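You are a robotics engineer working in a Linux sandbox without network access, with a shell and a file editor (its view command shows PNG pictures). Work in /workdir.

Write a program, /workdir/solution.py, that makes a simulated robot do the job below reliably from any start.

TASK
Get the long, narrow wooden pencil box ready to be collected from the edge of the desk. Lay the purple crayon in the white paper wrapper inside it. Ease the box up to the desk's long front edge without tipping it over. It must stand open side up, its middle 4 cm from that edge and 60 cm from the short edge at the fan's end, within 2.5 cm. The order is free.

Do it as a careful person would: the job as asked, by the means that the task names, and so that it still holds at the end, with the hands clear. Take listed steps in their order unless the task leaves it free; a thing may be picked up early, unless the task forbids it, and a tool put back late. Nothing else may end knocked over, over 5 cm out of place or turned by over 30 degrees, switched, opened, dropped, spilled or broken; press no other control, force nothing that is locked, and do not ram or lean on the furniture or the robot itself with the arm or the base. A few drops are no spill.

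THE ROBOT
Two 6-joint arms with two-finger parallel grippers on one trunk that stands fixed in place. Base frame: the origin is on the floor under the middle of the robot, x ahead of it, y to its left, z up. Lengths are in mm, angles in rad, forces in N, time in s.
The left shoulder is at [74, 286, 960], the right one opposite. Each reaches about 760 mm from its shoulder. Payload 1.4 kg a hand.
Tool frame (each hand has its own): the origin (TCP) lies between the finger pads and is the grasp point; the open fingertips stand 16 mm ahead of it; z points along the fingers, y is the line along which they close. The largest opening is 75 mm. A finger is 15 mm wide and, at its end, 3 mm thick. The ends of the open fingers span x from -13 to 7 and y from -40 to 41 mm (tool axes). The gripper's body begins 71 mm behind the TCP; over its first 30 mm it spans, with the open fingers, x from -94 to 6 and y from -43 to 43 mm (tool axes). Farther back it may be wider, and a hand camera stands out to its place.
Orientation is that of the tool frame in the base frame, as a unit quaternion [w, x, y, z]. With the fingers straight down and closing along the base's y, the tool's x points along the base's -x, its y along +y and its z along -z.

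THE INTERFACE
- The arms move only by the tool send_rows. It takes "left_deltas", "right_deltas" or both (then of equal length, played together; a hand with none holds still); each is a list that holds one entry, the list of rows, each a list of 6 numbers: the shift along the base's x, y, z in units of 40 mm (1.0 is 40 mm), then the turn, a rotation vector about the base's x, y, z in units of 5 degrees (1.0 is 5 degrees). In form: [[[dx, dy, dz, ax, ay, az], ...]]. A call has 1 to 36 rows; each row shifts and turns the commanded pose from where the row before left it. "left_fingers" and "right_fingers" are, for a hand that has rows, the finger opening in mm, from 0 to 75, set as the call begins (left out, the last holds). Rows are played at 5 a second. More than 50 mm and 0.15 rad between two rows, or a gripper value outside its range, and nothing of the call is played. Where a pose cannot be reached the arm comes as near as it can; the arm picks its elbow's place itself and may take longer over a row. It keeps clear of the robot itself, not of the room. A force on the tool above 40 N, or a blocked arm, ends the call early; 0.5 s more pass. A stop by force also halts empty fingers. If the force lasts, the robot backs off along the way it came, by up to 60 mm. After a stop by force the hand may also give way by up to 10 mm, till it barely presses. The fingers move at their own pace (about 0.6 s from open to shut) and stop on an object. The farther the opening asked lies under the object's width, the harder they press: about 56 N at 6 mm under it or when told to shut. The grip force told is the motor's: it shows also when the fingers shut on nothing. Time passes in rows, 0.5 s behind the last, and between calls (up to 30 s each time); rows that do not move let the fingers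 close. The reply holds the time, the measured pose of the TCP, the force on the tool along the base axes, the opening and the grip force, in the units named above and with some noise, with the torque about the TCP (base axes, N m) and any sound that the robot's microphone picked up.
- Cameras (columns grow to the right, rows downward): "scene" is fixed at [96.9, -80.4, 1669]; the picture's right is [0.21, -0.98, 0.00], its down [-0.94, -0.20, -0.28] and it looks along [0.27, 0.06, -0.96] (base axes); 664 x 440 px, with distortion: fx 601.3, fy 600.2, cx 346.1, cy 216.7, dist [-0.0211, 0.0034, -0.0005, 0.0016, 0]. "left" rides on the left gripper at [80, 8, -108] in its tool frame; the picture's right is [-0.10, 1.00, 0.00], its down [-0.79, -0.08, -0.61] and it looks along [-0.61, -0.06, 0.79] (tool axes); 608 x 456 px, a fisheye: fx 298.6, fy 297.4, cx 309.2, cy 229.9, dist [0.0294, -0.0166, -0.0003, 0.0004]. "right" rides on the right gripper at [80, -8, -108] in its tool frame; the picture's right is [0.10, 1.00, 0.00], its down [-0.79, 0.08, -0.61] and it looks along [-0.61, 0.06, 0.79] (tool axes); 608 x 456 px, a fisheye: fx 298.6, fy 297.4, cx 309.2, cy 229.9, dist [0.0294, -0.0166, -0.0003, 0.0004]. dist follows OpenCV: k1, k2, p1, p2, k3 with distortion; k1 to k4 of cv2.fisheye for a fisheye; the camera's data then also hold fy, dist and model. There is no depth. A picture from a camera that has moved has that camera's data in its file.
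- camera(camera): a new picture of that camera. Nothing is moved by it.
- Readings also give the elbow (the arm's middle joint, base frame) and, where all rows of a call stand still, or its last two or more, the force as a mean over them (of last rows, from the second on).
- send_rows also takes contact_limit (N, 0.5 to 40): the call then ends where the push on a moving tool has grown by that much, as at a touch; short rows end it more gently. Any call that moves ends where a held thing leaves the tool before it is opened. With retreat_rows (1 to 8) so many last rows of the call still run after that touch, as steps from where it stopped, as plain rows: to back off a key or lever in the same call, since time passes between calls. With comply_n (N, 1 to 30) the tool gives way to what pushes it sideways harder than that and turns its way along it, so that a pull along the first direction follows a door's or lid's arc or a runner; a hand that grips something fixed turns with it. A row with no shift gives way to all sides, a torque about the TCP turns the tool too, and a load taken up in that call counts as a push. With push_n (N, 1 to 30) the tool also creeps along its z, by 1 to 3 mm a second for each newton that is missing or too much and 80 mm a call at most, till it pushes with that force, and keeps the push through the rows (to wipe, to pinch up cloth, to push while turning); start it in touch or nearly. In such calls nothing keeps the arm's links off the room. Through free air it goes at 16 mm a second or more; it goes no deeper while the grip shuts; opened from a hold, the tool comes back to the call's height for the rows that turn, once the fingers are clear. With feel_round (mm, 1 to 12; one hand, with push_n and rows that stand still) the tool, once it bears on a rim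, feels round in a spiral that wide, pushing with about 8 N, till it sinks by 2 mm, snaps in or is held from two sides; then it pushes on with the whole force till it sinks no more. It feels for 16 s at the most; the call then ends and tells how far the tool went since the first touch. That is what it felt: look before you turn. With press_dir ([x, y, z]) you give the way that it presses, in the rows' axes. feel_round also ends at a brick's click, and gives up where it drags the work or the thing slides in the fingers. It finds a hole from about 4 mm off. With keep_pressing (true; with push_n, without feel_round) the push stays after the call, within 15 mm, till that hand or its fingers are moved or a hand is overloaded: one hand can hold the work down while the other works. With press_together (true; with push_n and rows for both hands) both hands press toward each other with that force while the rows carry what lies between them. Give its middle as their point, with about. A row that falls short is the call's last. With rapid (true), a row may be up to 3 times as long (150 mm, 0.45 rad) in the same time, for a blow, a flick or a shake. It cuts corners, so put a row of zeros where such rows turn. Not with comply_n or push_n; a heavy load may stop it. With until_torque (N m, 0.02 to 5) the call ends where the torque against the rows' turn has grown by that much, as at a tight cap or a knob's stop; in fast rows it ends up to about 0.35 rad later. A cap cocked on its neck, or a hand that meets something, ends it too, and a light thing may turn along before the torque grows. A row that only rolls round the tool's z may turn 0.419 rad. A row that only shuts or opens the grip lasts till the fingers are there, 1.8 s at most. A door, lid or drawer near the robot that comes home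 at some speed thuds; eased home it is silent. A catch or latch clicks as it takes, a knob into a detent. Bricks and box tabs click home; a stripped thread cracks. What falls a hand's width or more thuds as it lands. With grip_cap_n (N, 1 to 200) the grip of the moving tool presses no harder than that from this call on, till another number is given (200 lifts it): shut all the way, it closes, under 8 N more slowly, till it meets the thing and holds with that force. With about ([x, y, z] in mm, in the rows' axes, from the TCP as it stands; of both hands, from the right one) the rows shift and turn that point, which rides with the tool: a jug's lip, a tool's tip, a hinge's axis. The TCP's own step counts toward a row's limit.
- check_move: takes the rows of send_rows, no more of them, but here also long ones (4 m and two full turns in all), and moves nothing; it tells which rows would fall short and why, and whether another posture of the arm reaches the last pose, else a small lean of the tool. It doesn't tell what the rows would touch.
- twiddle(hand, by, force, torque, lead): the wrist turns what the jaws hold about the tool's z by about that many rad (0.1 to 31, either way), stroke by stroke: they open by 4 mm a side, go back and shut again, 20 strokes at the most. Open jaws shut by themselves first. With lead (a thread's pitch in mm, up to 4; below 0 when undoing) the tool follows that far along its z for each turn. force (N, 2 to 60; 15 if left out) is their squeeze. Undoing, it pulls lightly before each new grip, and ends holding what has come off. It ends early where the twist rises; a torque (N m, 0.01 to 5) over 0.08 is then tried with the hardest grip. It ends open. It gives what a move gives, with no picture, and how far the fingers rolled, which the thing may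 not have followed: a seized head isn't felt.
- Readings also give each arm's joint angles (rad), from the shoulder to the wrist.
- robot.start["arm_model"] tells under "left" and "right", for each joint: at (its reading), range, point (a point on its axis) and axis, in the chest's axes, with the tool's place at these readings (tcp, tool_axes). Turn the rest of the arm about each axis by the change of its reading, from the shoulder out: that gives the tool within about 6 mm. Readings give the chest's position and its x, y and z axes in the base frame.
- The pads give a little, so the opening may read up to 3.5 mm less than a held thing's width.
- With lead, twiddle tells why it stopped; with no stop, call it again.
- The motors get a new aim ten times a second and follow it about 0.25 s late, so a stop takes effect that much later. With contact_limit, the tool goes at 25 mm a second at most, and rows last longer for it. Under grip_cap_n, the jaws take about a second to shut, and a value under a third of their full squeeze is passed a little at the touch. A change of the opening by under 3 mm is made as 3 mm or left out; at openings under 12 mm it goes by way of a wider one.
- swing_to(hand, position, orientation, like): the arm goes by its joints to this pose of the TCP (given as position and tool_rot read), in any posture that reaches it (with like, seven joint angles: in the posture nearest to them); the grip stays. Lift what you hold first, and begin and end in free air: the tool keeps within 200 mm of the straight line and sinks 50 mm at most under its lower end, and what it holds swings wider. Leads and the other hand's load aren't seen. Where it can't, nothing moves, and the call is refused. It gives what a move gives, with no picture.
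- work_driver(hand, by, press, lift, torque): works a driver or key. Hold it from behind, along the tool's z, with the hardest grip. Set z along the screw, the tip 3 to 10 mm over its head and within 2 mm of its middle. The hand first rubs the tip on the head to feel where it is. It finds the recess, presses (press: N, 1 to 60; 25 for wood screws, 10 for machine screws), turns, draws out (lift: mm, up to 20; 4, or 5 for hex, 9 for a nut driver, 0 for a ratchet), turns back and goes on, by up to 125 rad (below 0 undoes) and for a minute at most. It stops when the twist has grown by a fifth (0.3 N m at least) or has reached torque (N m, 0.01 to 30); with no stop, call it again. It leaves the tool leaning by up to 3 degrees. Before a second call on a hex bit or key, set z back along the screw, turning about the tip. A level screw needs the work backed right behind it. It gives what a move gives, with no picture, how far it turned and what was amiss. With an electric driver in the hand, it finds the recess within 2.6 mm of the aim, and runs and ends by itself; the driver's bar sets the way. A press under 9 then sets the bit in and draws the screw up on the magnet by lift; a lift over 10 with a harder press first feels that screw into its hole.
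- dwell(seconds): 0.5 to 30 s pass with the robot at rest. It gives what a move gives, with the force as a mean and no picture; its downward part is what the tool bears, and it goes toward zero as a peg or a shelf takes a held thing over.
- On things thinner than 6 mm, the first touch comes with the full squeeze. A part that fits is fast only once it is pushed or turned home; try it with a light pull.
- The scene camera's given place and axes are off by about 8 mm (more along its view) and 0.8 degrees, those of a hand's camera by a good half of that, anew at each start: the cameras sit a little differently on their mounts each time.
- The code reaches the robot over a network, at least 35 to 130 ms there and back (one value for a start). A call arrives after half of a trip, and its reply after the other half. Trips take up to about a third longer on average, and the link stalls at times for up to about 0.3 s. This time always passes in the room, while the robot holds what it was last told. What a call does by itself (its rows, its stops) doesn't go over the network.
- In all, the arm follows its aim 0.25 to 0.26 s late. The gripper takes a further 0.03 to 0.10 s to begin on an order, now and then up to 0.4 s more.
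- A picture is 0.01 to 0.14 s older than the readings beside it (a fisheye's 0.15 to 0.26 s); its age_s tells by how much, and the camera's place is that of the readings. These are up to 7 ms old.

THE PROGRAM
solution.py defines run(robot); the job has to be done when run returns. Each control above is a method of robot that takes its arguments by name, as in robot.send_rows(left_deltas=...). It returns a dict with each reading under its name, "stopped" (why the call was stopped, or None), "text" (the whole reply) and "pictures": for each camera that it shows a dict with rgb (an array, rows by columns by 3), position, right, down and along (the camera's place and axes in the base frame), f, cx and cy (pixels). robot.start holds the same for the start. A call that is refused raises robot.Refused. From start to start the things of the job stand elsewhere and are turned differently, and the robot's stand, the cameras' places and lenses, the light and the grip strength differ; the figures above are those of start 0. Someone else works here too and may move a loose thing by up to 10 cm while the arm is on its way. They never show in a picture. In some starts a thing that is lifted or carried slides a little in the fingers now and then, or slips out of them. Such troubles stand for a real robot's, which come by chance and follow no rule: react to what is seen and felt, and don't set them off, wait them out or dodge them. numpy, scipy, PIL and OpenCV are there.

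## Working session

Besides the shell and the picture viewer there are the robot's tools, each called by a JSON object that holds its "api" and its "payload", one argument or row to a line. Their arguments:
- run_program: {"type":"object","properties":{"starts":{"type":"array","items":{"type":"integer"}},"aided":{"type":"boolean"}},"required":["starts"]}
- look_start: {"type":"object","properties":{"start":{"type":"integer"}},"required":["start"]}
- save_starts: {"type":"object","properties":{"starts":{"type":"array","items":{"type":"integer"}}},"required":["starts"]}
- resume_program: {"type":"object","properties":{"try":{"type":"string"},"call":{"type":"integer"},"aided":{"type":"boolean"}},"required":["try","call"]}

Start 0 reads:
time: 0.0
left_position: [267.8, 57.9, 983.5]
left_tool_rot: [0.006, 0.002, 1.0, -0.004]
left_force: [0.6, 0.4, 1.2]
left_torque: [0.01, -0.02, 0.03]
left_opening: 75.0
left_gripper_force: 0.0
left_joint angles: [0.766, 0.283, 0.0, 1.485, 1.36, 1.574, 0.764]
left_elbow: [128.0, 235.0, 1213.3]
right_position: [328.8, -216.3, 981.0]
right_tool_rot: [-0.002, 0.0, 1.0, 0.003]
right_force: [-0.3, -0.4, -0.5]
right_torque: [0.0, -0.01, 0.02]
right_opening: 75.0
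right_gripper_force: 0.1
right_joint angles: [0.258, 0.199, 0.0, 1.604, 1.34, 1.564, 0.258]
right_elbow: [130.0, -282.0, 1219.1]
chest position: [-0.1, -0.1, 960.1]
chest axes: [[1.0, -0.0002, 0.0], [0.0002, 1.0, 0.0], [0.0, 0.0, 1.0]]
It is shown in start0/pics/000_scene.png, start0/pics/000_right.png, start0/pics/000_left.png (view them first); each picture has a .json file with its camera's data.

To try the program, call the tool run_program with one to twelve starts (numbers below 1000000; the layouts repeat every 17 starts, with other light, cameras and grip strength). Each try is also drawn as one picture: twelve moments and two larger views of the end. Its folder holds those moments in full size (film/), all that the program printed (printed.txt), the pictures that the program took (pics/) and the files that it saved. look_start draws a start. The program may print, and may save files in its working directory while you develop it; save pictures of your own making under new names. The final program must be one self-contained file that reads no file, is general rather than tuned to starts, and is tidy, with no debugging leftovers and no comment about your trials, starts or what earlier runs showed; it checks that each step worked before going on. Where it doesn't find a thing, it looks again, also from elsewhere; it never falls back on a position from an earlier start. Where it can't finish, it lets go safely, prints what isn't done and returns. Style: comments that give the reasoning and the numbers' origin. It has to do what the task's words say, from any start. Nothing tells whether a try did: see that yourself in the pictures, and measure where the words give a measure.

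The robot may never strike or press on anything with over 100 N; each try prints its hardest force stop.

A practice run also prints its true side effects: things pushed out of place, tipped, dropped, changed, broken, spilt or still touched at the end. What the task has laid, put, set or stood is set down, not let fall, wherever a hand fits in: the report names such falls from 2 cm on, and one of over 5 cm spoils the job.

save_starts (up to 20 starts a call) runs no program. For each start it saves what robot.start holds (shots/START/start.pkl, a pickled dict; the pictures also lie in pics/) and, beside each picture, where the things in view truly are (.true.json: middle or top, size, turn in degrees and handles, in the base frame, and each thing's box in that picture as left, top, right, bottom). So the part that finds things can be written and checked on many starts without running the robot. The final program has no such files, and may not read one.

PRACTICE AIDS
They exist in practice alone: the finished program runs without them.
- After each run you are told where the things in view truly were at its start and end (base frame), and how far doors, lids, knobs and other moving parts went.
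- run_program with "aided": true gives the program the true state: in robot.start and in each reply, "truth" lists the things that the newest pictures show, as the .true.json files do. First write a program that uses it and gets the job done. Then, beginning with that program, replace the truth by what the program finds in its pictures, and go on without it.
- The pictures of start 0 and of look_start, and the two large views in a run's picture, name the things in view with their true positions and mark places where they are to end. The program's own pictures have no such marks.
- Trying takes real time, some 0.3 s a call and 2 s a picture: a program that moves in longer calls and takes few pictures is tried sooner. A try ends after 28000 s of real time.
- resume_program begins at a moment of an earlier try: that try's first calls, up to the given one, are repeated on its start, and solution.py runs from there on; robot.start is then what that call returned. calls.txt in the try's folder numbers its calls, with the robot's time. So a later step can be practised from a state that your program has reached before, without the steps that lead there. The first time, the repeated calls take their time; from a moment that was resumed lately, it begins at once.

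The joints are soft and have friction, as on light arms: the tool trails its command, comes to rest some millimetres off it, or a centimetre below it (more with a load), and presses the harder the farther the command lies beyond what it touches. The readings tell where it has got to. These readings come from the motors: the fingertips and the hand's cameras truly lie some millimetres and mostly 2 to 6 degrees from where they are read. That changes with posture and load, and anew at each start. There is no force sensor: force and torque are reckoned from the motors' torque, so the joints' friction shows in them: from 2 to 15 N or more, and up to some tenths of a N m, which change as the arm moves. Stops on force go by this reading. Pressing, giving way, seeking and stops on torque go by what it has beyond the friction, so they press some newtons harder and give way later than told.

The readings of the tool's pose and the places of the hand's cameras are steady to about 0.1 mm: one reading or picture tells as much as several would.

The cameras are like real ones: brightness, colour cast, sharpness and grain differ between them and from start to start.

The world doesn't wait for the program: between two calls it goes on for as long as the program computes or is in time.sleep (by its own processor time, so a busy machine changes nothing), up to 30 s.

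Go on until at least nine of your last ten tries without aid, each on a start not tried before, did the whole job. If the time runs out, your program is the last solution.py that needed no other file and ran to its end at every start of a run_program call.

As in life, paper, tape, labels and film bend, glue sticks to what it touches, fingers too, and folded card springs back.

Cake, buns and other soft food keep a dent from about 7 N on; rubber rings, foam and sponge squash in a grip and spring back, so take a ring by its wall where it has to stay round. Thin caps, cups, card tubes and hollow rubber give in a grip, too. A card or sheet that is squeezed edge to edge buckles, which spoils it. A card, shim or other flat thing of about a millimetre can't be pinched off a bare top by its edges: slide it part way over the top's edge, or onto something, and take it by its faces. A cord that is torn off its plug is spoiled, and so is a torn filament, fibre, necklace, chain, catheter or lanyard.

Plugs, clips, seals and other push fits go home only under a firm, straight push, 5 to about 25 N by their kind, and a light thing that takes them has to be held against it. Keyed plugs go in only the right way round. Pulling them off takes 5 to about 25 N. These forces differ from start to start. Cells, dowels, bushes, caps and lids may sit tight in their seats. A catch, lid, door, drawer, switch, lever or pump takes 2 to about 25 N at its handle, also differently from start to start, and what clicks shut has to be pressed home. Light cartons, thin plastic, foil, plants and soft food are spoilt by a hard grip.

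```bash
cd /workdir; ls -laR . | head -50; cat start0/pics/*.json; nproc; python3 -c "import cv2,scipy,numpy,sys;print(cv2.__version__,scipy.__version__,numpy.__version__,sys.version)"
```

```text
.:
total 16
drwxr-xr-x  4 agent agent 4096 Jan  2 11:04 .
drwxr-xr-x 22 root  root  4096 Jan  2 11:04 ..
drwxr-xr-x  2 agent agent 4096 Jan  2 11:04 pics
drwxr-xr-x  3 agent agent 4096 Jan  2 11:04 start0

./pics:
total 8
drwxr-xr-x 2 agent agent 4096 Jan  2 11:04 .
drwxr-xr-x 4 agent agent 4096 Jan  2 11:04 ..

./start0:
total 12
drwxr-xr-x 3 agent agent 4096 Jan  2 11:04 .
drwxr-xr-x 4 agent agent 4096 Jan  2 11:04 ..
drwxr-xr-x 2 agent agent 4096 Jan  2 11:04 pics

./start0/pics:
total 1332
drwxr-xr-x 2 agent agent   4096 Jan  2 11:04 .
drwxr-xr-x 3 agent agent   4096 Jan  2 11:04 ..
-rw-r--r-- 1 agent agent    272 Jan  1  1970 000_left.json
-rw-r--r-- 1 agent agent 416905 Jan  1  1970 000_left.png
-rw-r--r-- 1 agent agent    274 Jan  1  1970 000_right.json
-rw-r--r-- 1 agent agent 449782 Jan  1  1970 000_right.png
-rw-r--r-- 1 agent agent    273 Jan  1  1970 000_scene.json
-rw-r--r-- 1 agent agent 472833 Jan  1  1970 000_scene.png
{"position": [187.3, 67.1, 1090.6], "right": [0.1013, 0.9948, -0.008], "down": [0.7803, -0.0744, 0.621], "along": [0.6172, -0.0692, -0.7837], "f": 298.6, "cx": 309.2, "cy": 229.9, "fy": 297.4, "dist": [0.0294, -0.0166, -0.0003, 0.0004], "model": "fisheye", "age_s": 0.192}{"position": [250.5, -224.5, 1088.8], "right": [-0.0956, 0.9954, 0.0066], "down": [0.7903, 0.0718, 0.6085], "along": [0.6053, 0.0634, -0.7935], "f": 298.6, "cx": 309.2, "cy": 229.9, "fy": 297.4, "dist": [0.0294, -0.0166, -0.0003, 0.0004], "model": "fisheye", "age_s": 0.214}{"position": [96.9, -80.4, 1669.0], "right": [0.2103, -0.9776, 0.0], "down": [-0.9389, -0.202, -0.2786], "along":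 [0.2723, 0.0586, -0.9604], "f": 601.3, "cx": 346.1, "cy": 216.7, "fy": 600.2, "dist": [-0.0211, 0.0034, -0.0005, 0.0016, 0], "model": "radial", "age_s": 0.038}2
4.12.0 1.16.1 2.3.5 3.13.15 (main, Aug  5 2026, 12:25:43) [GCC 15.3.0]
```

View /workdir/start0/pics/000_scene.png

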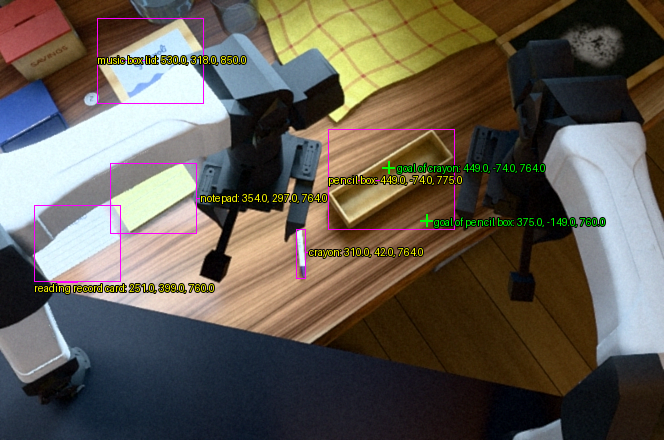

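View /workdir/start0/pics/000_right.png

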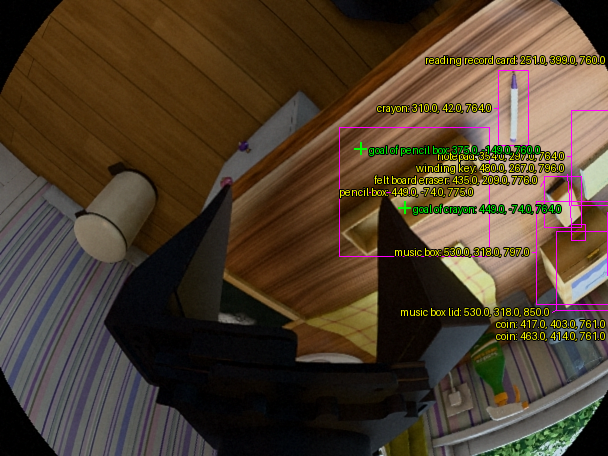

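View /workdir/start0/pics/000_left.png

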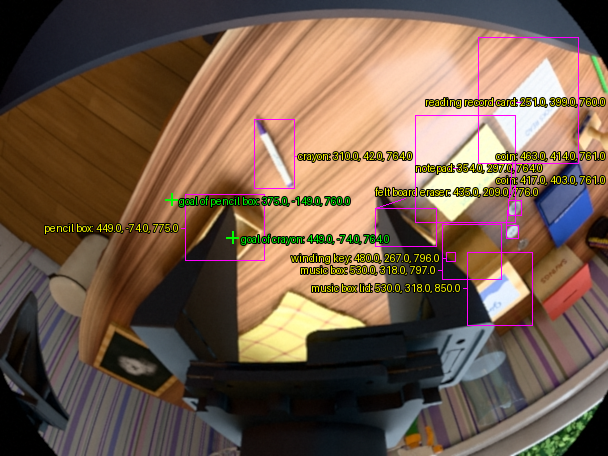

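{"api": "save_starts", "payload": {
  "starts": [0,1,2,3,4,5,6,7,8,9,10,11,12,13,14,15,16]
}}

```text
shots/0: start.pkl, pics/000_scene.true.json, pics/000_right.true.json, pics/000_left.true.json
shots/1: start.pkl, pics/000_scene.true.json, pics/000_right.true.json, pics/000_left.true.json
shots/2: start.pkl, pics/000_scene.true.json, pics/000_right.true.json, pics/000_left.true.json
shots/3: start.pkl, pics/000_scene.true.json, pics/000_right.true.json, pics/000_left.true.json
shots/4: start.pkl, pics/000_scene.true.json, pics/000_right.true.json, pics/000_left.true.json
shots/5: start.pkl, pics/000_scene.true.json, pics/000_right.true.json, pics/000_left.true.json
shots/6: start.pkl, pics/000_scene.true.json, pics/000_right.true.json, pics/000_left.true.json
shots/7: start.pkl, pics/000_scene.true.json, pics/000_right.true.json, pics/000_left.true.json
shots/8: start.pkl, pics/000_scene.true.json, pics/000_right.true.json, pics/000_left.true.json
shots/9: start.pkl, pics/000_scene.true.json, pics/000_right.true.json, pics/000_left.true.json
shots/10: start.pkl, pics/000_scene.true.json, pics/000_right.true.json, pics/000_left.true.json
shots/11: start.pkl, pics/000_scene.true.json, pics/000_right.true.json, pics/000_left.true.json
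shots/12: start.pkl, pics/000_scene.true.json, pics/000_right.true.json, pics/000_left.true.json
shots/13: start.pkl, pics/000_scene.true.json, pics/000_right.true.json, pics/000_left.true.json
shots/14: start.pkl, pics/000_scene.true.json, pics/000_right.true.json, pics/000_left.true.json
shots/15: start.pkl, pics/000_scene.true.json, pics/000_right.true.json, pics/000_left.true.json
shots/16: start.pkl, pics/000_scene.true.json, pics/000_right.true.json, pics/000_left.true.json
```

```bash
cd /workdir; ls shots/0 shots/0/pics; python3 -c "
import pickle,json,pprint
s=pickle.load(open('shots/0/start.pkl','rb'))
for k,v in s.items():
    if k=='pictures':
        for c,p in v.items():
            print(c,{a:(b if a!='rgb' else b.shape) for a,b in p.items()})
    else: print(k,repr(v))
"; cat shots/0/pics/000_scene.true.json; echo; cat shots/0/pics/000_left.true.json
```

```text
shots/0:
pics
start.pkl

shots/0/pics:
000_left.json
000_left.png
000_left.true.json
000_right.json
000_right.png
000_right.true.json
000_scene.json
000_scene.png
000_scene.true.json
stopped None
text 'time: 0.0\nleft_position: [267.8, 57.9, 983.5]\nleft_tool_rot: [0.006, 0.002, 1.0, -0.004]\nleft_force: [0.6, 0.4, 1.2]\nleft_torque: [0.01, -0.02, 0.03]\nleft_opening: 75.0\nleft_gripper_force: 0.0\nleft_joint angles: [0.766, 0.283, 0.0, 1.485, 1.36, 1.574, 0.764]\nleft_elbow: [128.0, 235.0, 1213.3]\nright_position: [328.8, -216.3, 981.0]\nright_tool_rot: [-0.002, 0.0, 1.0, 0.003]\nright_force: [-0.3, -0.4, -0.5]\nright_torque: [0.0, -0.01, 0.02]\nright_opening: 75.0\nright_gripper_force: 0.1\nright_joint angles: [0.258, 0.199, 0.0, 1.604, 1.34, 1.564, 0.258]\nright_elbow: [130.0, -282.0, 1219.1]\nchest position: [-0.1, -0.1, 960.1]\nchest axes: [[1.0, -0.0002, 0.0], [0.0002, 1.0, 0.0], [0.0, 0.0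, 1.0]]'
time 0.0
left_position [267.8, 57.9, 983.5]
left_tool_rot [0.006, 0.002, 1.0, -0.004]
left_force [0.6, 0.4, 1.2]
left_torque [0.01, -0.02, 0.03]
left_opening 75.0
left_gripper_force 0.0
left_joint angles [0.766, 0.283, 0.0, 1.485, 1.36, 1.574, 0.764]
left_elbow [128.0, 235.0, 1213.3]
right_position [328.8, -216.3, 981.0]
right_tool_rot [-0.002, 0.0, 1.0, 0.003]
right_force [-0.3, -0.4, -0.5]
right_torque [0.0, -0.01, 0.02]
right_opening 75.0
right_gripper_force 0.1
right_joint angles [0.258, 0.199, 0.0, 1.604, 1.34, 1.564, 0.258]
right_elbow [130.0, -282.0, 1219.1]
chest position [-0.1, -0.1, 960.1]
chest axes [[1.0, -0.0002, 0.0], [0.0002, 1.0, 0.0], [0.0, 0.0, 1.0]]
scene {'position': array([  96.9,  -80.4, 1669. ]), 'right': array([ 0.2103, -0.9776,  0.    ]), 'down': array([-0.9389, -0.202 , -0.2786]), 'along': array([ 0.2723,  0.0586, -0.9604]), 'f': 601.3, 'cx': 346.1, 'cy': 216.7, 'fy': 600.2, 'dist': array([-0.0211,  0.0034, -0.0005,  0.0016,  0.    ]), 'model': 'radial', 'age_s': 0.038, 'rgb': (440, 664, 3)}
right {'position': array([ 250.5, -224.5, 1088.8]), 'right': array([-0.0956,  0.9954,  0.0066]), 'down': array([0.7903, 0.0718, 0.6085]), 'along': array([ 0.6053,  0.0634, -0.7935]), 'f': 298.6, 'cx': 309.2, 'cy': 229.9, 'fy': 297.4, 'dist': array([ 0.0294, -0.0166, -0.0003,  0.0004]), 'model': 'fisheye', 'age_s': 0.214, 'rgb': (456, 608, 3)}
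left {'position': array([ 187.3,   67.1, 1090.6]), 'right': array([ 0.1013,  0.9948, -0.008 ]), 'down': array([ 0.7803, -0.0744,  0.621 ]), 'along': array([ 0.6172, -0.0692, -0.7837]), 'f': 298.6, 'cx': 309.2, 'cy': 229.9, 'fy': 297.4, 'dist': array([ 0.0294, -0.0166, -0.0003,  0.0004]), 'model': 'fisheye', 'age_s': 0.192, 'rgb': (456, 608, 3)}
arm_model {'left': {'at': [0.7669, 0.28309, 0.0, 1.48493, 1.35909, 1.57359, 0.76445], 'range': [[-2.58309, 3.01942], [-1.53589, 2.05949], [0.0, 0.0], [0.03491, 3.05433], [-1.53589, 1.53589], [0.03491, 3.10669], [-2.05949, 2.05949]], 'point': [[60.0, 300.0, -40.9], [74.4, 286.1, 0.0], [74.4, 286.1, 0.0], [127.5, 234.9, 253.5], [308.9, 60.0, 264.3], [338.1, 31.9, 190.9], [310.1, 59.0, 155.0]], 'axis': [[0.0, 0.0, -1.0], [0.694, 0.72, 0.0], [0.0, 0.0, 0.0], [0.694, 0.72, 0.0], [0.694, 0.72, 0.0], [0.7199, -0.6939, 0.0144], [-0.0122, 0.008, 0.9999]], 'slides': [False, False, False, False, False, False, False], 'tcp': [267.7, 58.1, 23.5], 'tool_axes': [[-0.9999, 0.0025, -0.0123], [0.0026, 1.0, -0.008], [0.0122, -0.008, -0.9999]]}, 'right': {'at': [0.25779, 0.19809, 0.0, 1.60343, 1.34111, 1.56347, 0.25831], 'range': [[-2.58309, 3.01942], [-1.53589, 2.05949], [0.0, 0.0], [0.03491, 3.05433], [-1.53589, 1.53589], [0.03491, 3.10669], [-2.05949, 2.05949]], 'point': [[60.0, -300.0, -40.9], [79.3, -294.9, 0.0], [79.3, -294.9, 0.0], [129.6, -281.6, 258.8], [373.5, -217.3, 261.2], [411.6, -207.3, 187.1], [373.3, -217.1, 151.9]], 'axis': [[0.0, 0.0, 1.0], [-0.255, 0.9669, 0.0], [0.0, 0.0, 0.0], [-0.255, 0.9669, 0.0], [-0.255, 0.9669, 0.0], [-0.9669, -0.255, 0.0012], [-0.003, 0.0067, -1.0]], 'slides': [False, False, False, False, False, False, False], 'tcp': [328.9, -216.2, 21.0], 'tool_axes': [[-1.0, 0.0005, 0.003], [0.0005, 1.0, 0.0067], [-0.003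, 0.0067, -1.0]]}}
{"time_s": 0.0, "things": [{"name": "crayon", "centre": [310.0, 42.0, 764.0], "size": [92.0, 8.0, 8.0], "yaw": -161.0, "tilt": 0, "foot_top_z": [760.0, 768.0], "box": [296, 229, 305, 278]}, {"name": "pencil box", "top": [449.0, -74.0, 764.0], "size": [192.0, 52.0], "yaw": 135.0}, {"name": "pencil box", "centre": [449.0, -74.0, 775.0], "size": [200.0, 60.0, 30.0], "yaw": 135.0, "tilt": 0, "foot_top_z": [760.0, 790.0], "box": [328, 129, 454, 229]}, {"name": "walnut desk", "top": [389.0, 346.0, 760.0], "size": [720.0, 1440.0], "yaw": 45.0}, {"name": "felt board eraser", "centre": [435.0, 209.0, 776.0], "size": [80.0, 40.0, 32.0], "yaw": 53.0, "tilt": 0, "foot_top_z": [760.0, 792.0]}, {"name": "notepad", "centre": [354.0, 297.0, 764.0], "size": [127.0, 76.0, 9.0], "yaw": -43.0, "tilt": 0, "foot_top_z": [760.0, 769.0], "box": [110, 163, 196, 233]}, {"name": "winding key", "centre": [480.0, 267.0, 796.0], "handles": [[477.0, 265.0, 796.0]], "moves": "turns", "axis": [0.71, 0.71, 0.0], "pivot": [491.0, 279.0, 796.0], "now": -0.0, "shut_open": [0.0, 1440.0]}, {"name": "music box lid", "centre": [530.0, 318.0, 850.0], "handles": [[486.0, 274.0, 845.0]], "moves": "turns", "axis": [-0.71, 0.71, 0.0], "pivot": [570.0, 358.0, 835.0], "now": -0.0, "shut_open": [0.0, 100.0], "box": [97, 18, 203, 103]}, {"name": "reading record card", "centre": [251.0, 399.0, 760.0], "size": [127.0, 76.0, 0.0], "yaw": -45.0, "tilt": 0, "foot_top_z": [760.0, 760.0], "box": [34, 205, 120, 281]}, {"name": "music box", "centre": [530.0, 318.0, 797.0], "size": [110.0, 150.0, 75.0], "yaw": 45.0, "tilt": 0, "foot_top_z": [760.0, 835.0]}, {"name": "coin", "centre": [417.0, 403.0, 761.0], "size": [24.0, 24.0, 2.0], "yaw": 45.0, "tilt": 0, "foot_top_z": [760.0, 762.0]}, {"name": "coin", "centre":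 [463.0, 414.0, 761.0], "size": [24.0, 24.0, 2.0], "yaw": 75.0, "tilt": 0, "foot_top_z": [760.0, 762.0]}]}
{"time_s": 0.0, "things": [{"name": "crayon", "centre": [310.0, 42.0, 764.0], "size": [92.0, 8.0, 8.0], "yaw": -161.0, "tilt": 0, "foot_top_z": [760.0, 768.0], "box": [254, 119, 294, 188]}, {"name": "pencil box", "top": [449.0, -74.0, 764.0], "size": [192.0, 52.0], "yaw": 135.0}, {"name": "pencil box", "centre": [449.0, -74.0, 775.0], "size": [200.0, 60.0, 30.0], "yaw": 135.0, "tilt": 0, "foot_top_z": [760.0, 790.0], "box": [185, 194, 264, 260]}, {"name": "walnut desk", "top": [389.0, 346.0, 760.0], "size": [720.0, 1440.0], "yaw": 45.0}, {"name": "felt board eraser", "centre": [435.0, 209.0, 776.0], "size": [80.0, 40.0, 32.0], "yaw": 53.0, "tilt": 0, "foot_top_z": [760.0, 792.0], "box": [375, 208, 436, 246]}, {"name": "notepad", "centre": [354.0, 297.0, 764.0], "size": [127.0, 76.0, 9.0], "yaw": -43.0, "tilt": 0, "foot_top_z": [760.0, 769.0], "box": [415, 115, 515, 222]}, {"name": "winding key", "centre": [480.0, 267.0, 796.0], "handles": [[477.0, 265.0, 796.0]], "moves": "turns", "axis": [0.71, 0.71, 0.0], "pivot": [491.0, 279.0, 796.0], "now": -0.0, "shut_open": [0.0, 1440.0], "box": [446, 252, 455, 261]}, {"name": "music box lid", "centre": [530.0, 318.0, 850.0], "handles": [[486.0, 274.0, 845.0]], "moves": "turns", "axis": [-0.71, 0.71, 0.0], "pivot": [570.0, 358.0, 835.0], "now": -0.0, "shut_open": [0.0, 100.0], "box": [467, 252, 532, 325]}, {"name": "reading record card", "centre": [251.0, 399.0, 760.0], "size": [127.0, 76.0, 0.0], "yaw": -45.0, "tilt": 0, "foot_top_z": [760.0, 760.0], "box": [478, 37, 578, 163]}, {"name": "music box", "centre": [530.0, 318.0, 797.0], "size": [110.0, 150.0, 75.0], "yaw": 45.0, "tilt": 0, "foot_top_z": [760.0, 835.0], "box": [442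, 224, 501, 279]}, {"name": "coin", "centre": [417.0, 403.0, 761.0], "size": [24.0, 24.0, 2.0], "yaw": 45.0, "tilt": 0, "foot_top_z": [760.0, 762.0], "box": [508, 200, 521, 215]}, {"name": "coin", "centre": [463.0, 414.0, 761.0], "size": [24.0, 24.0, 2.0], "yaw": 75.0, "tilt": 0, "foot_top_z": [760.0, 762.0], "box": [506, 225, 518, 238]}]}
```

```bash
cd /workdir; mkdir -p dev; cat > dev/sum.py <<'E'
import pickle,json,sys,numpy as np,cv2
starts=[int(a) for a in sys.argv[1:]] or range(17)
for i in starts:
    s=pickle.load(open(f'shots/{i}/start.pkl','rb'))
    T={}
    for c in ['scene','left','right']:
        for t in json.load(open(f'shots/{i}/pics/000_{c}.true.json'))['things']:
            T[t['name']+('T' if 'top' in t else '')+str(t.get('centre',''))]=t
    print('---',i,s['left_position'],s['right_position'],s['chest position'],s['pictures']['scene']['position'],s['pictures']['scene']['along'],s['pictures']['scene']['f'],s['pictures']['scene']['rgb'].shape)
    for k,t in T.items():
        print('   ',t['name'],t.get('centre',t.get('top')),t.get('size'),t.get('yaw'))
E
python3 dev/sum.py
```

```text
--- 0 [267.8, 57.9, 983.5] [328.8, -216.3, 981.0] [-0.1, -0.1, 960.1] [  96.9  -80.4 1669. ] [ 0.2723  0.0586 -0.9604] 601.3 (440, 664, 3)
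    crayon [310.0, 42.0, 764.0] [92.0, 8.0, 8.0] -161.0
    pencil box [449.0, -74.0, 764.0] [192.0, 52.0] 135.0
    pencil box [449.0, -74.0, 775.0] [200.0, 60.0, 30.0] 135.0
    walnut desk [389.0, 346.0, 760.0] [720.0, 1440.0] 45.0
    felt board eraser [435.0, 209.0, 776.0] [80.0, 40.0, 32.0] 53.0
    notepad [354.0, 297.0, 764.0] [127.0, 76.0, 9.0] -43.0
    winding key [480.0, 267.0, 796.0] None None
    music box lid [530.0, 318.0, 850.0] None None
    reading record card [251.0, 399.0, 760.0] [127.0, 76.0, 0.0] -45.0
    music box [530.0, 318.0, 797.0] [110.0, 150.0, 75.0] 45.0
    coin [417.0, 403.0, 761.0] [24.0, 24.0, 2.0] 45.0
    coin [463.0, 414.0, 761.0] [24.0, 24.0, 2.0] 75.0
--- 1 [293.5, 157.7, 981.6] [314.6, -108.5, 981.3] [-0.1, -0.1, 959.9] [ 131.6  -27.8 1650.4] [ 0.1637  0.0527 -0.9851] 600.7 (440, 664, 3)
    crayon [354.0, 2.0, 764.0] [92.0, 8.0, 8.0] 155.0
    pencil box [367.0, 97.0, 764.0] [192.0, 52.0] 135.0
    pencil box [367.0, 97.0, 775.0] [200.0, 60.0, 30.0] 135.0
    walnut desk [354.0, 382.0, 760.0] [720.0, 1440.0] 45.0
    felt board eraser [400.0, 244.0, 776.0] [80.0, 40.0, 32.0] 53.0
    notepad [318.0, 332.0, 764.0] [127.0, 76.0, 9.0] -43.0
    winding key [444.0, 303.0, 796.0] None None
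    music box lid [495.0, 353.0, 850.0] None None
    music box [495.0, 354.0, 797.0] [110.0, 150.0, 75.0] 45.0
    reading record card [216.0, 435.0, 760.0] [127.0, 76.0, 0.0] -45.0
    coin [382.0, 438.0, 761.0] [24.0, 24.0, 2.0] 45.0
    coin [428.0, 449.0, 761.0] [24.0, 24.0, 2.0] 75.0
    coin [460.0, 488.0, 761.0] [24.0, 24.0, 2.0] 105.0
    tumbler [658.0, 276.0, 806.0] [80.0, 78.0, 92.0] -45.0
    ink pad [356.0, 540.0, 767.0] [72.0, 110.0, 14.0] 45.0
    rubber stamp [240.0, 566.0, 799.0] [62.0, 32.0, 78.0] -33.0
--- 2 [271.5, 449.3, 1015.3] [300.8, -143.3, 1005.3] [-0.2, -0.1, 960.1] [ 311.4  300.2 1723.4] [ 0.1051 -0.3739 -0.9215] 601.3 (440, 664, 3)
    crayon [551.0, 123.0, 764.0] [92.0, 8.0, 8.0] 116.0
    pencil box [519.0, -52.0, 764.0] [192.0, 52.0] 90.0
    pencil box [519.0, -52.0, 775.0] [200.0, 60.0, 30.0] 90.0
    walnut desk [820.0, 220.0, 760.0] [720.0, 1440.0] 0.0
--- 3 [290.6, 163.8, 981.2] [306.8, -127.8, 981.3] [0.1, -0.1, 959.8] [ 124.    -5.  1693.7] [ 0.2263  0.0306 -0.9736] 490.3 (440, 664, 3)
    crayon [281.0, 124.0, 764.0] [92.0, 8.0, 8.0] 1.0
    pencil box [498.0, 21.0, 764.0] [192.0, 52.0] 135.0
    pencil box [498.0, 21.0, 775.0] [200.0, 60.0, 30.0] 135.0
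    walnut desk [424.0, 382.0, 760.0] [720.0, 1440.0] 45.0
    felt board eraser [470.0, 244.0, 776.0] [80.0, 40.0, 32.0] 53.0
    notepad [389.0, 332.0, 764.0] [127.0, 76.0, 9.0] -43.0
    winding key [515.0, 303.0, 796.0] None None
    reading record card [286.0, 435.0, 760.0] [127.0, 76.0, 0.0] -45.0
    music box lid [565.0, 353.0, 850.0] None None
    music box [566.0, 353.0, 797.0] [110.0, 150.0, 75.0] 45.0
    coin [453.0, 438.0, 761.0] [24.0, 24.0, 2.0] 45.0
    coin [499.0, 449.0, 761.0] [24.0, 24.0, 2.0] 75.0
    rubber stamp [311.0, 566.0, 799.0] [62.0, 32.0, 78.0] -33.0
--- 4 [323.6, 228.2, 981.0] [266.2, -63.1, 1010.0] [0.0, 0.1, 960.0] [ 482.9  -69.5 1997.1] [-0.2247  0.1527 -0.9624] 601.3 (440, 664, 3)
    crayon [279.0, 259.0, 764.0] [92.0, 8.0, 8.0] 4.0
    pencil box [372.0, 93.0, 764.0] [192.0, 52.0] 135.0
    pencil box [372.0, 93.0, 775.0] [200.0, 60.0, 30.0] 135.0
    walnut desk [389.0, 417.0, 760.0] [720.0, 1440.0] 45.0
    felt board eraser [435.0, 279.0, 776.0] [80.0, 40.0, 32.0] 53.0
    notepad [354.0, 368.0, 764.0] [127.0, 76.0, 9.0] -43.0
    winding key [480.0, 338.0, 796.0] None None
    music box lid [530.0, 388.0, 850.0] None None
    music box [530.0, 389.0, 797.0] [110.0, 150.0, 75.0] 45.0
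    reading record card [251.0, 470.0, 760.0] [127.0, 76.0, 0.0] -45.0
    coin [417.0, 474.0, 761.0] [24.0, 24.0, 2.0] 45.0
    coin [463.0, 484.0, 761.0] [24.0, 24.0, 2.0] 75.0
    coin [495.0, 523.0, 761.0] [24.0, 24.0, 2.0] 105.0
    ink pad [392.0, 576.0, 767.0] [72.0, 110.0, 14.0] 45.0
    rubber stamp [276.0, 601.0, 799.0] [62.0, 32.0, 78.0] -33.0
    tumbler [693.0, 311.0, 806.0] [80.0, 78.0, 92.0] -45.0
--- 5 [325.9, 222.4, 981.1] [263.9, -65.6, 981.2] [-0.1, -0.1, 959.9] [  50.   186.3 1652.2] [ 0.1717 -0.1705 -0.9703] 592.8 (440, 664, 3)
    crayon [192.0, 182.0, 764.0] [92.0, 8.0, 8.0] 125.0
    pencil box [356.0, 47.0, 764.0] [192.0, 52.0] 135.0
    pencil box [356.0, 47.0, 775.0] [200.0, 60.0, 30.0] 135.0
    walnut desk [318.0, 417.0, 760.0] [720.0, 1440.0] 45.0
    felt board eraser [364.0, 279.0, 776.0] [80.0, 40.0, 32.0] 53.0
    winding key [409.0, 338.0, 796.0] None None
    music box lid [459.0, 388.0, 850.0] None None
    notepad [283.0, 368.0, 764.0] [127.0, 76.0, 9.0] -43.0
    music box [460.0, 389.0, 797.0] [110.0, 150.0, 75.0] 45.0
    coin [346.0, 474.0, 761.0] [24.0, 24.0, 2.0] 45.0
    coin [392.0, 484.0, 761.0] [24.0, 24.0, 2.0] 75.0
    reading record card [180.0, 470.0, 760.0] [127.0, 76.0, 0.0] -45.0
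    tumbler [622.0, 311.0, 806.0] [80.0, 78.0, 92.0] -45.0
    coin [424.0, 523.0, 761.0] [24.0, 24.0, 2.0] 105.0
    ink pad [321.0, 576.0, 767.0] [72.0, 110.0, 14.0] 45.0
    water jug [658.0, 474.0, 865.0] [175.0, 119.0, 210.0] 45.0
--- 6 [318.1, 102.8, 982.2] [308.5, -135.9, 984.9] [0.0, -0.1, 960.0] [ 182.1   31.3 1686.4] [ 0.0262 -0.0279 -0.9993] 535.1 (440, 664, 3)
    crayon [318.0, 194.0, 764.0] [92.0, 8.0, 8.0] 76.0
    pencil box [398.0, -53.0, 764.0] [192.0, 52.0] 135.0
    pencil box [398.0, -53.0, 775.0] [200.0, 60.0, 30.0] 135.0
    walnut desk [389.0, 346.0, 760.0] [720.0, 1440.0] 45.0
    felt board eraser [435.0, 209.0, 776.0] [80.0, 40.0, 32.0] 53.0
    notepad [354.0, 297.0, 764.0] [127.0, 76.0, 9.0] -43.0
    winding key [480.0, 267.0, 796.0] None None
    music box lid [530.0, 318.0, 850.0] None None
    music box [530.0, 318.0, 797.0] [110.0, 150.0, 75.0] 45.0
    reading record card [251.0, 399.0, 760.0] [127.0, 76.0, 0.0] -45.0
    coin [417.0, 403.0, 761.0] [24.0, 24.0, 2.0] 45.0
    coin [463.0, 414.0, 761.0] [24.0, 24.0, 2.0] 75.0
    tumbler [693.0, 240.0, 806.0] [80.0, 78.0, 92.0] -45.0
    coin [495.0, 452.0, 761.0] [24.0, 24.0, 2.0] 105.0
--- 7 [317.9, 235.1, 981.4] [264.0, -71.3, 981.2] [-0.1, 0.0, 960.0] [ 195.4  225.9 1652.7] [ 0.0659 -0.2453 -0.9672] 601.3 (440, 664, 3)
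    crayon [312.0, 194.0, 764.0] [92.0, 8.0, 8.0] 90.0
    pencil box [420.0, 45.0, 764.0] [192.0, 52.0] 135.0
    pencil box [420.0, 45.0, 775.0] [200.0, 60.0, 30.0] 135.0
    walnut desk [318.0, 417.0, 760.0] [720.0, 1440.0] 45.0
    felt board eraser [364.0, 279.0, 776.0] [80.0, 40.0, 32.0] 53.0
    winding key [409.0, 338.0, 796.0] None None
    music box lid [459.0, 388.0, 850.0] None None
    notepad [283.0, 368.0, 764.0] [127.0, 76.0, 9.0] -43.0
    music box [460.0, 389.0, 797.0] [110.0, 150.0, 75.0] 45.0
    coin [347.0, 474.0, 761.0] [24.0, 24.0, 2.0] 45.0
    coin [393.0, 484.0, 761.0] [24.0, 24.0, 2.0] 75.0
    reading record card [180.0, 470.0, 760.0] [127.0, 76.0, 0.0] -45.0
    tumbler [622.0, 311.0, 806.0] [80.0, 78.0, 92.0] -45.0
    coin [424.0, 523.0, 761.0] [24.0, 24.0, 2.0] 105.0
    ink pad [321.0, 576.0, 767.0] [72.0, 110.0, 14.0] 45.0
    water jug [658.0, 474.0, 865.0] [175.0, 119.0, 210.0] 45.0
--- 8 [269.2, 453.0, 1019.8] [311.7, -116.1, 981.6] [-0.0, 0.1, 960.0] [ 180.9  152.4 1761.1] [ 0.1149 -0.0411 -0.9925] 583.9 (440, 664, 3)
    crayon [314.0, 226.0, 764.0] [92.0, 8.0, 8.0] 160.0
    pencil box [419.0, -55.0, 764.0] [192.0, 52.0] 135.0
    pencil box [419.0, -55.0, 775.0] [200.0, 60.0, 30.0] 135.0
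    walnut desk [389.0, 346.0, 760.0] [720.0, 1440.0] 45.0
    rubber stamp [276.0, 530.0, 799.0] [62.0, 32.0, 78.0] -33.0
    reading record card [251.0, 399.0, 760.0] [127.0, 76.0, 0.0] -45.0
    ink pad [392.0, 505.0, 767.0] [72.0, 110.0, 14.0] 45.0
    coloured pencil [153.0, 527.0, 763.0] [148.0, 8.0, 7.0] -135.0
    coin [417.0, 403.0, 761.0] [24.0, 24.0, 2.0] 45.0
    dial [248.0, 658.0, 808.0] None None
    notepad [354.0, 297.0, 764.0] [127.0, 76.0, 9.0] -43.0
    coloured pencil [139.0, 577.0, 763.0] [148.0, 8.0, 7.0] -127.0
    ink pad lid [445.0, 558.0, 772.0] None None
    coin [463.0, 414.0, 761.0] [24.0, 24.0, 2.0] 75.0
    reading timer [248.0, 658.0, 777.0] [62.0, 62.0, 34.0] -45.0
    music box lid [530.0, 318.0, 850.0] None None
--- 9 [272.1, 448.5, 978.1] [311.8, -118.6, 982.0] [-0.0, -0.2, 960.0] [ 512.8  304.1 1704.2] [-0.2729 -0.3425 -0.899 ] 601.3 (440, 664, 3)
    crayon [370.0, 148.0, 764.0] [92.0, 8.0, 8.0] 120.0
    pencil box [448.0, -43.0, 764.0] [192.0, 52.0] 135.0
    pencil box [448.0, -43.0, 775.0] [200.0, 60.0, 30.0] 135.0
    walnut desk [389.0, 346.0, 760.0] [720.0, 1440.0] 45.0
    rubber stamp [276.0, 530.0, 799.0] [62.0, 32.0, 78.0] -33.0
    reading record card [251.0, 399.0, 760.0] [127.0, 76.0, 0.0] -45.0
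    ink pad [392.0, 505.0, 767.0] [72.0, 110.0, 14.0] 45.0
    coloured pencil [153.0, 527.0, 763.0] [148.0, 8.0, 7.0] -135.0
    coin [417.0, 403.0, 761.0] [24.0, 24.0, 2.0] 45.0
    dial [248.0, 658.0, 808.0] None None
    notepad [354.0, 297.0, 764.0] [127.0, 76.0, 9.0] -43.0
    coloured pencil [139.0, 577.0, 763.0] [148.0, 8.0, 7.0] -127.0
    reading timer [248.0, 658.0, 777.0] [62.0, 62.0, 34.0] -45.0
    ink pad lid [445.0, 558.0, 772.0] None None
    coin [463.0, 414.0, 761.0] [24.0, 24.0, 2.0] 75.0
    coloured pencil [100.0, 595.0, 763.0] [148.0, 8.0, 7.0] -138.0
--- 10 [308.6, 123.7, 982.1] [299.1, -149.7, 1026.3] [-0.1, -0.0, 959.9] [ 148.8 -110.5 1633.3] [ 0.0944  0.1423 -0.9853] 601.3 (440, 664, 3)
    crayon [386.0, 34.0, 764.0] [92.0, 8.0, 8.0] 132.0
    pencil box [301.0, 35.0, 764.0] [192.0, 52.0] 135.0
    pencil box [301.0, 35.0, 775.0] [200.0, 60.0, 30.0] 135.0
    walnut desk [354.0, 382.0, 760.0] [720.0, 1440.0] 45.0
    felt board eraser [400.0, 244.0, 776.0] [80.0, 40.0, 32.0] 53.0
    winding key [444.0, 303.0, 796.0] None None
    notepad [318.0, 332.0, 764.0] [127.0, 76.0, 9.0] -43.0
    music box lid [495.0, 353.0, 850.0] None None
    music box [495.0, 353.0, 797.0] [110.0, 150.0, 75.0] 45.0
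    coin [382.0, 438.0, 761.0] [24.0, 24.0, 2.0] 45.0
    reading record card [216.0, 435.0, 760.0] [127.0, 76.0, 0.0] -45.0
    coin [428.0, 449.0, 761.0] [24.0, 24.0, 2.0] 75.0
    tumbler [658.0, 276.0, 806.0] [80.0, 78.0, 92.0] -45.0
    coin [460.0, 488.0, 761.0] [24.0, 24.0, 2.0] 105.0
--- 11 [300.0, 147.5, 982.4] [318.5, -99.7, 981.4] [-0.1, 0.1, 960.0] [ 145.4  235.5 1620.1] [ 0.1966 -0.3243 -0.9253] 601.3 (440, 664, 3)
    crayon [313.0, 71.0, 764.0] [92.0, 8.0, 8.0] -103.0
    pencil box [460.0, 20.0, 764.0] [192.0, 52.0] 135.0
    pencil box [460.0, 20.0, 775.0] [200.0, 60.0, 30.0] 135.0
    walnut desk [424.0, 382.0, 760.0] [720.0, 1440.0] 45.0
    felt board eraser [470.0, 244.0, 776.0] [80.0, 40.0, 32.0] 53.0
    notepad [389.0, 332.0, 764.0] [127.0, 76.0, 9.0] -43.0
    winding key [515.0, 303.0, 796.0] None None
    music box lid [565.0, 353.0, 850.0] None None
    reading record card [286.0, 435.0, 760.0] [127.0, 76.0, 0.0] -45.0
    music box [566.0, 353.0, 797.0] [110.0, 150.0, 75.0] 45.0
    coin [453.0, 438.0, 761.0] [24.0, 24.0, 2.0] 45.0
    coin [499.0, 449.0, 761.0] [24.0, 24.0, 2.0] 75.0
--- 12 [331.5, 268.8, 1020.7] [271.8, -14.9, 981.9] [0.2, -0.1, 960.1] [ 285.4  361.6 2028.9] [-0.0172 -0.2249 -0.9742] 601.3 (440, 664, 3)
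    crayon [277.0, 319.0, 764.0] [92.0, 8.0, 8.0] 172.0
    pencil box [355.0, 31.0, 764.0] [192.0, 52.0] 135.0
    pencil box [355.0, 31.0, 775.0] [200.0, 60.0, 30.0] 135.0
    walnut desk [354.0, 452.0, 760.0] [720.0, 1440.0] 45.0
    felt board eraser [400.0, 315.0, 776.0] [80.0, 40.0, 32.0] 53.0
    winding key [444.0, 373.0, 796.0] None None
    music box lid [495.0, 424.0, 850.0] None None
    notepad [318.0, 403.0, 764.0] [127.0, 76.0, 9.0] -43.0
    music box [495.0, 424.0, 797.0] [110.0, 150.0, 75.0] 45.0
    coin [382.0, 509.0, 761.0] [24.0, 24.0, 2.0] 45.0
    reading record card [216.0, 506.0, 760.0] [127.0, 76.0, 0.0] -45.0
    coin [428.0, 520.0, 761.0] [24.0, 24.0, 2.0] 75.0
    tumbler [658.0, 346.0, 806.0] [80.0, 78.0, 92.0] -45.0
    coin [460.0, 559.0, 761.0] [24.0, 24.0, 2.0] 105.0
    ink pad [357.0, 611.0, 767.0] [72.0, 110.0, 14.0] 45.0
    rubber stamp [241.0, 636.0, 799.0] [62.0, 32.0, 78.0] -33.0
--- 13 [283.1, 432.4, 978.4] [338.3, -203.1, 981.6] [-0.1, 0.0, 960.0] [  63.2   66.2 1726.7] [ 0.2921  0.0531 -0.9549] 601.3 (440, 664, 3)
    crayon [484.0, 78.0, 764.0] [92.0, 8.0, 8.0] -50.0
    pencil box [429.0, -79.0, 764.0] [192.0, 52.0] 135.0
    pencil box [429.0, -79.0, 775.0] [200.0, 60.0, 30.0] 135.0
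    walnut desk [389.0, 346.0, 760.0] [720.0, 1440.0] 45.0
    rubber stamp [276.0, 530.0, 799.0] [62.0, 32.0, 78.0] -33.0
    reading record card [251.0, 399.0, 760.0] [127.0, 76.0, 0.0] -45.0
    ink pad [392.0, 505.0, 767.0] [72.0, 110.0, 14.0] 45.0
    coin [417.0, 403.0, 761.0] [24.0, 24.0, 2.0] 45.0
    notepad [354.0, 297.0, 764.0] [127.0, 76.0, 9.0] -43.0
    coloured pencil [153.0, 527.0, 763.0] [148.0, 8.0, 7.0] -135.0
    dial [248.0, 658.0, 808.0] None None
    coin [463.0, 414.0, 761.0] [24.0, 24.0, 2.0] 75.0
    ink pad lid [445.0, 558.0, 772.0] None None
    coloured pencil [139.0, 577.0, 763.0] [148.0, 8.0, 7.0] -127.0
    reading timer [248.0, 658.0, 777.0] [62.0, 62.0, 34.0] -45.0
    music box lid [530.0, 318.0, 850.0] None None
--- 14 [316.6, 103.8, 982.3] [339.4, -202.4, 981.3] [0.0, -0.1, 960.1] [  34.3 -118.9 1615.5] [ 0.3448  0.0831 -0.935 ] 601.3 (440, 664, 3)
    crayon [361.0, 136.0, 764.0] [92.0, 8.0, 8.0] 137.0
    pencil box [389.0, -40.0, 764.0] [192.0, 52.0] 135.0
    pencil box [389.0, -40.0, 775.0] [200.0, 60.0, 30.0] 135.0
    walnut desk [354.0, 382.0, 760.0] [720.0, 1440.0] 45.0
    felt board eraser [400.0, 244.0, 776.0] [80.0, 40.0, 32.0] 53.0
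    winding key [444.0, 303.0, 796.0] None None
    notepad [318.0, 332.0, 764.0] [127.0, 76.0, 9.0] -43.0
    music box lid [495.0, 353.0, 850.0] None None
    music box [495.0, 353.0, 797.0] [110.0, 150.0, 75.0] 45.0
    coin [382.0, 438.0, 761.0] [24.0, 24.0, 2.0] 45.0
    reading record card [216.0, 435.0, 760.0] [127.0, 76.0, 0.0] -45.0
    coin [428.0, 449.0, 761.0] [24.0, 24.0, 2.0] 75.0
    tumbler [658.0, 276.0, 806.0] [80.0, 78.0, 92.0] -45.0
--- 15 [281.9, 438.2, 979.3] [350.2, -231.4, 981.1] [0.0, -0.1, 960.1] [ 209.9  267.3 1732.1] [ 0.1403 -0.363  -0.9212] 601.3 (440, 664, 3)
    crayon [488.0, 100.0, 764.0] [92.0, 8.0, 8.0] -50.0
    pencil box [411.0, -72.0, 764.0] [192.0, 52.0] 135.0
    pencil box [411.0, -72.0, 775.0] [200.0, 60.0, 30.0] 135.0
    walnut desk [389.0, 346.0, 760.0] [720.0, 1440.0] 45.0
    rubber stamp [276.0, 530.0, 799.0] [62.0, 32.0, 78.0] -33.0
    reading record card [251.0, 399.0, 760.0] [127.0, 76.0, 0.0] -45.0
    ink pad [392.0, 505.0, 767.0] [72.0, 110.0, 14.0] 45.0
    coin [417.0, 403.0, 761.0] [24.0, 24.0, 2.0] 45.0
    coloured pencil [153.0, 527.0, 763.0] [148.0, 8.0, 7.0] -135.0
    notepad [354.0, 297.0, 764.0] [127.0, 76.0, 9.0] -43.0
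    dial [248.0, 658.0, 808.0] None None
    coin [463.0, 414.0, 761.0] [24.0, 24.0, 2.0] 75.0
    ink pad lid [445.0, 558.0, 772.0] None None
    coloured pencil [139.0, 577.0, 763.0] [148.0, 8.0, 7.0] -127.0
    reading timer [248.0, 658.0, 777.0] [62.0, 62.0, 34.0] -45.0
    coin [495.0, 452.0, 761.0] [24.0, 24.0, 2.0] 105.0
--- 16 [334.8, 209.4, 981.2] [263.1, -77.1, 981.4] [0.2, 0.0, 959.9] [ 488.7   46.2 1988.8] [-0.2088 -0.0683 -0.9756] 601.3 (440, 664, 3)
    crayon [303.0, 39.0, 764.0] [92.0, 8.0, 8.0] -74.0
    pencil box [431.0, 56.0, 764.0] [192.0, 52.0] 135.0
    pencil box [431.0, 56.0, 775.0] [200.0, 60.0, 30.0] 135.0
    walnut desk [354.0, 382.0, 760.0] [720.0, 1440.0] 45.0
    felt board eraser [400.0, 244.0, 776.0] [80.0, 40.0, 32.0] 53.0
    winding key [444.0, 303.0, 796.0] None None
    notepad [318.0, 332.0, 764.0] [127.0, 76.0, 9.0] -43.0
    music box lid [495.0, 353.0, 850.0] None None
    music box [495.0, 353.0, 797.0] [110.0, 150.0, 75.0] 45.0
    coin [382.0, 438.0, 761.0] [24.0, 24.0, 2.0] 45.0
    reading record card [216.0, 435.0, 760.0] [127.0, 76.0, 0.0] -45.0
    coin [428.0, 449.0, 761.0] [24.0, 24.0, 2.0] 75.0
    coin [460.0, 488.0, 761.0] [24.0, 24.0, 2.0] 105.0
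    tumbler [658.0, 276.0, 806.0] [80.0, 78.0, 92.0] -45.0
    ink pad [356.0, 540.0, 767.0] [72.0, 110.0, 14.0] 45.0
    rubber stamp [241.0, 566.0, 799.0] [62.0, 32.0, 78.0] -33.0
```

```bash
cd /workdir; cat > dev/mont.py <<'E'
import pickle,sys,numpy as np,cv2
cam=sys.argv[1]; out=sys.argv[2]; starts=[int(a) for a in sys.argv[3:]]
ims=[]
for i in starts:
    s=pickle.load(open(f'shots/{i}/start.pkl','rb'))
    im=s['pictures'][cam]['rgb'][:,:,::-1].copy()
    cv2.putText(im,str(i),(5,25),0,0.8,(0,255,0),2)
    ims.append(im)
H=max(i.shape[0] for i in ims);W=max(i.shape[1] for i in ims)
n=len(ims);c=3 if n>4 else 2;r=(n+c-1)//c
M=np.zeros((r*H,c*W,3),np.uint8)
for k,im in enumerate(ims):
    M[k//c*H:k//c*H+im.shape[0],k%c*W:k%c*W+im.shape[1]]=im
cv2.imwrite(out,M)
E
python3 dev/mont.py scene dev/m1.png 0 1 2 3 4 5 6 7 8; python3 dev/mont.py scene dev/m2.png 9 10 11 12 13 14 15 16
```

```text
(no output)
```

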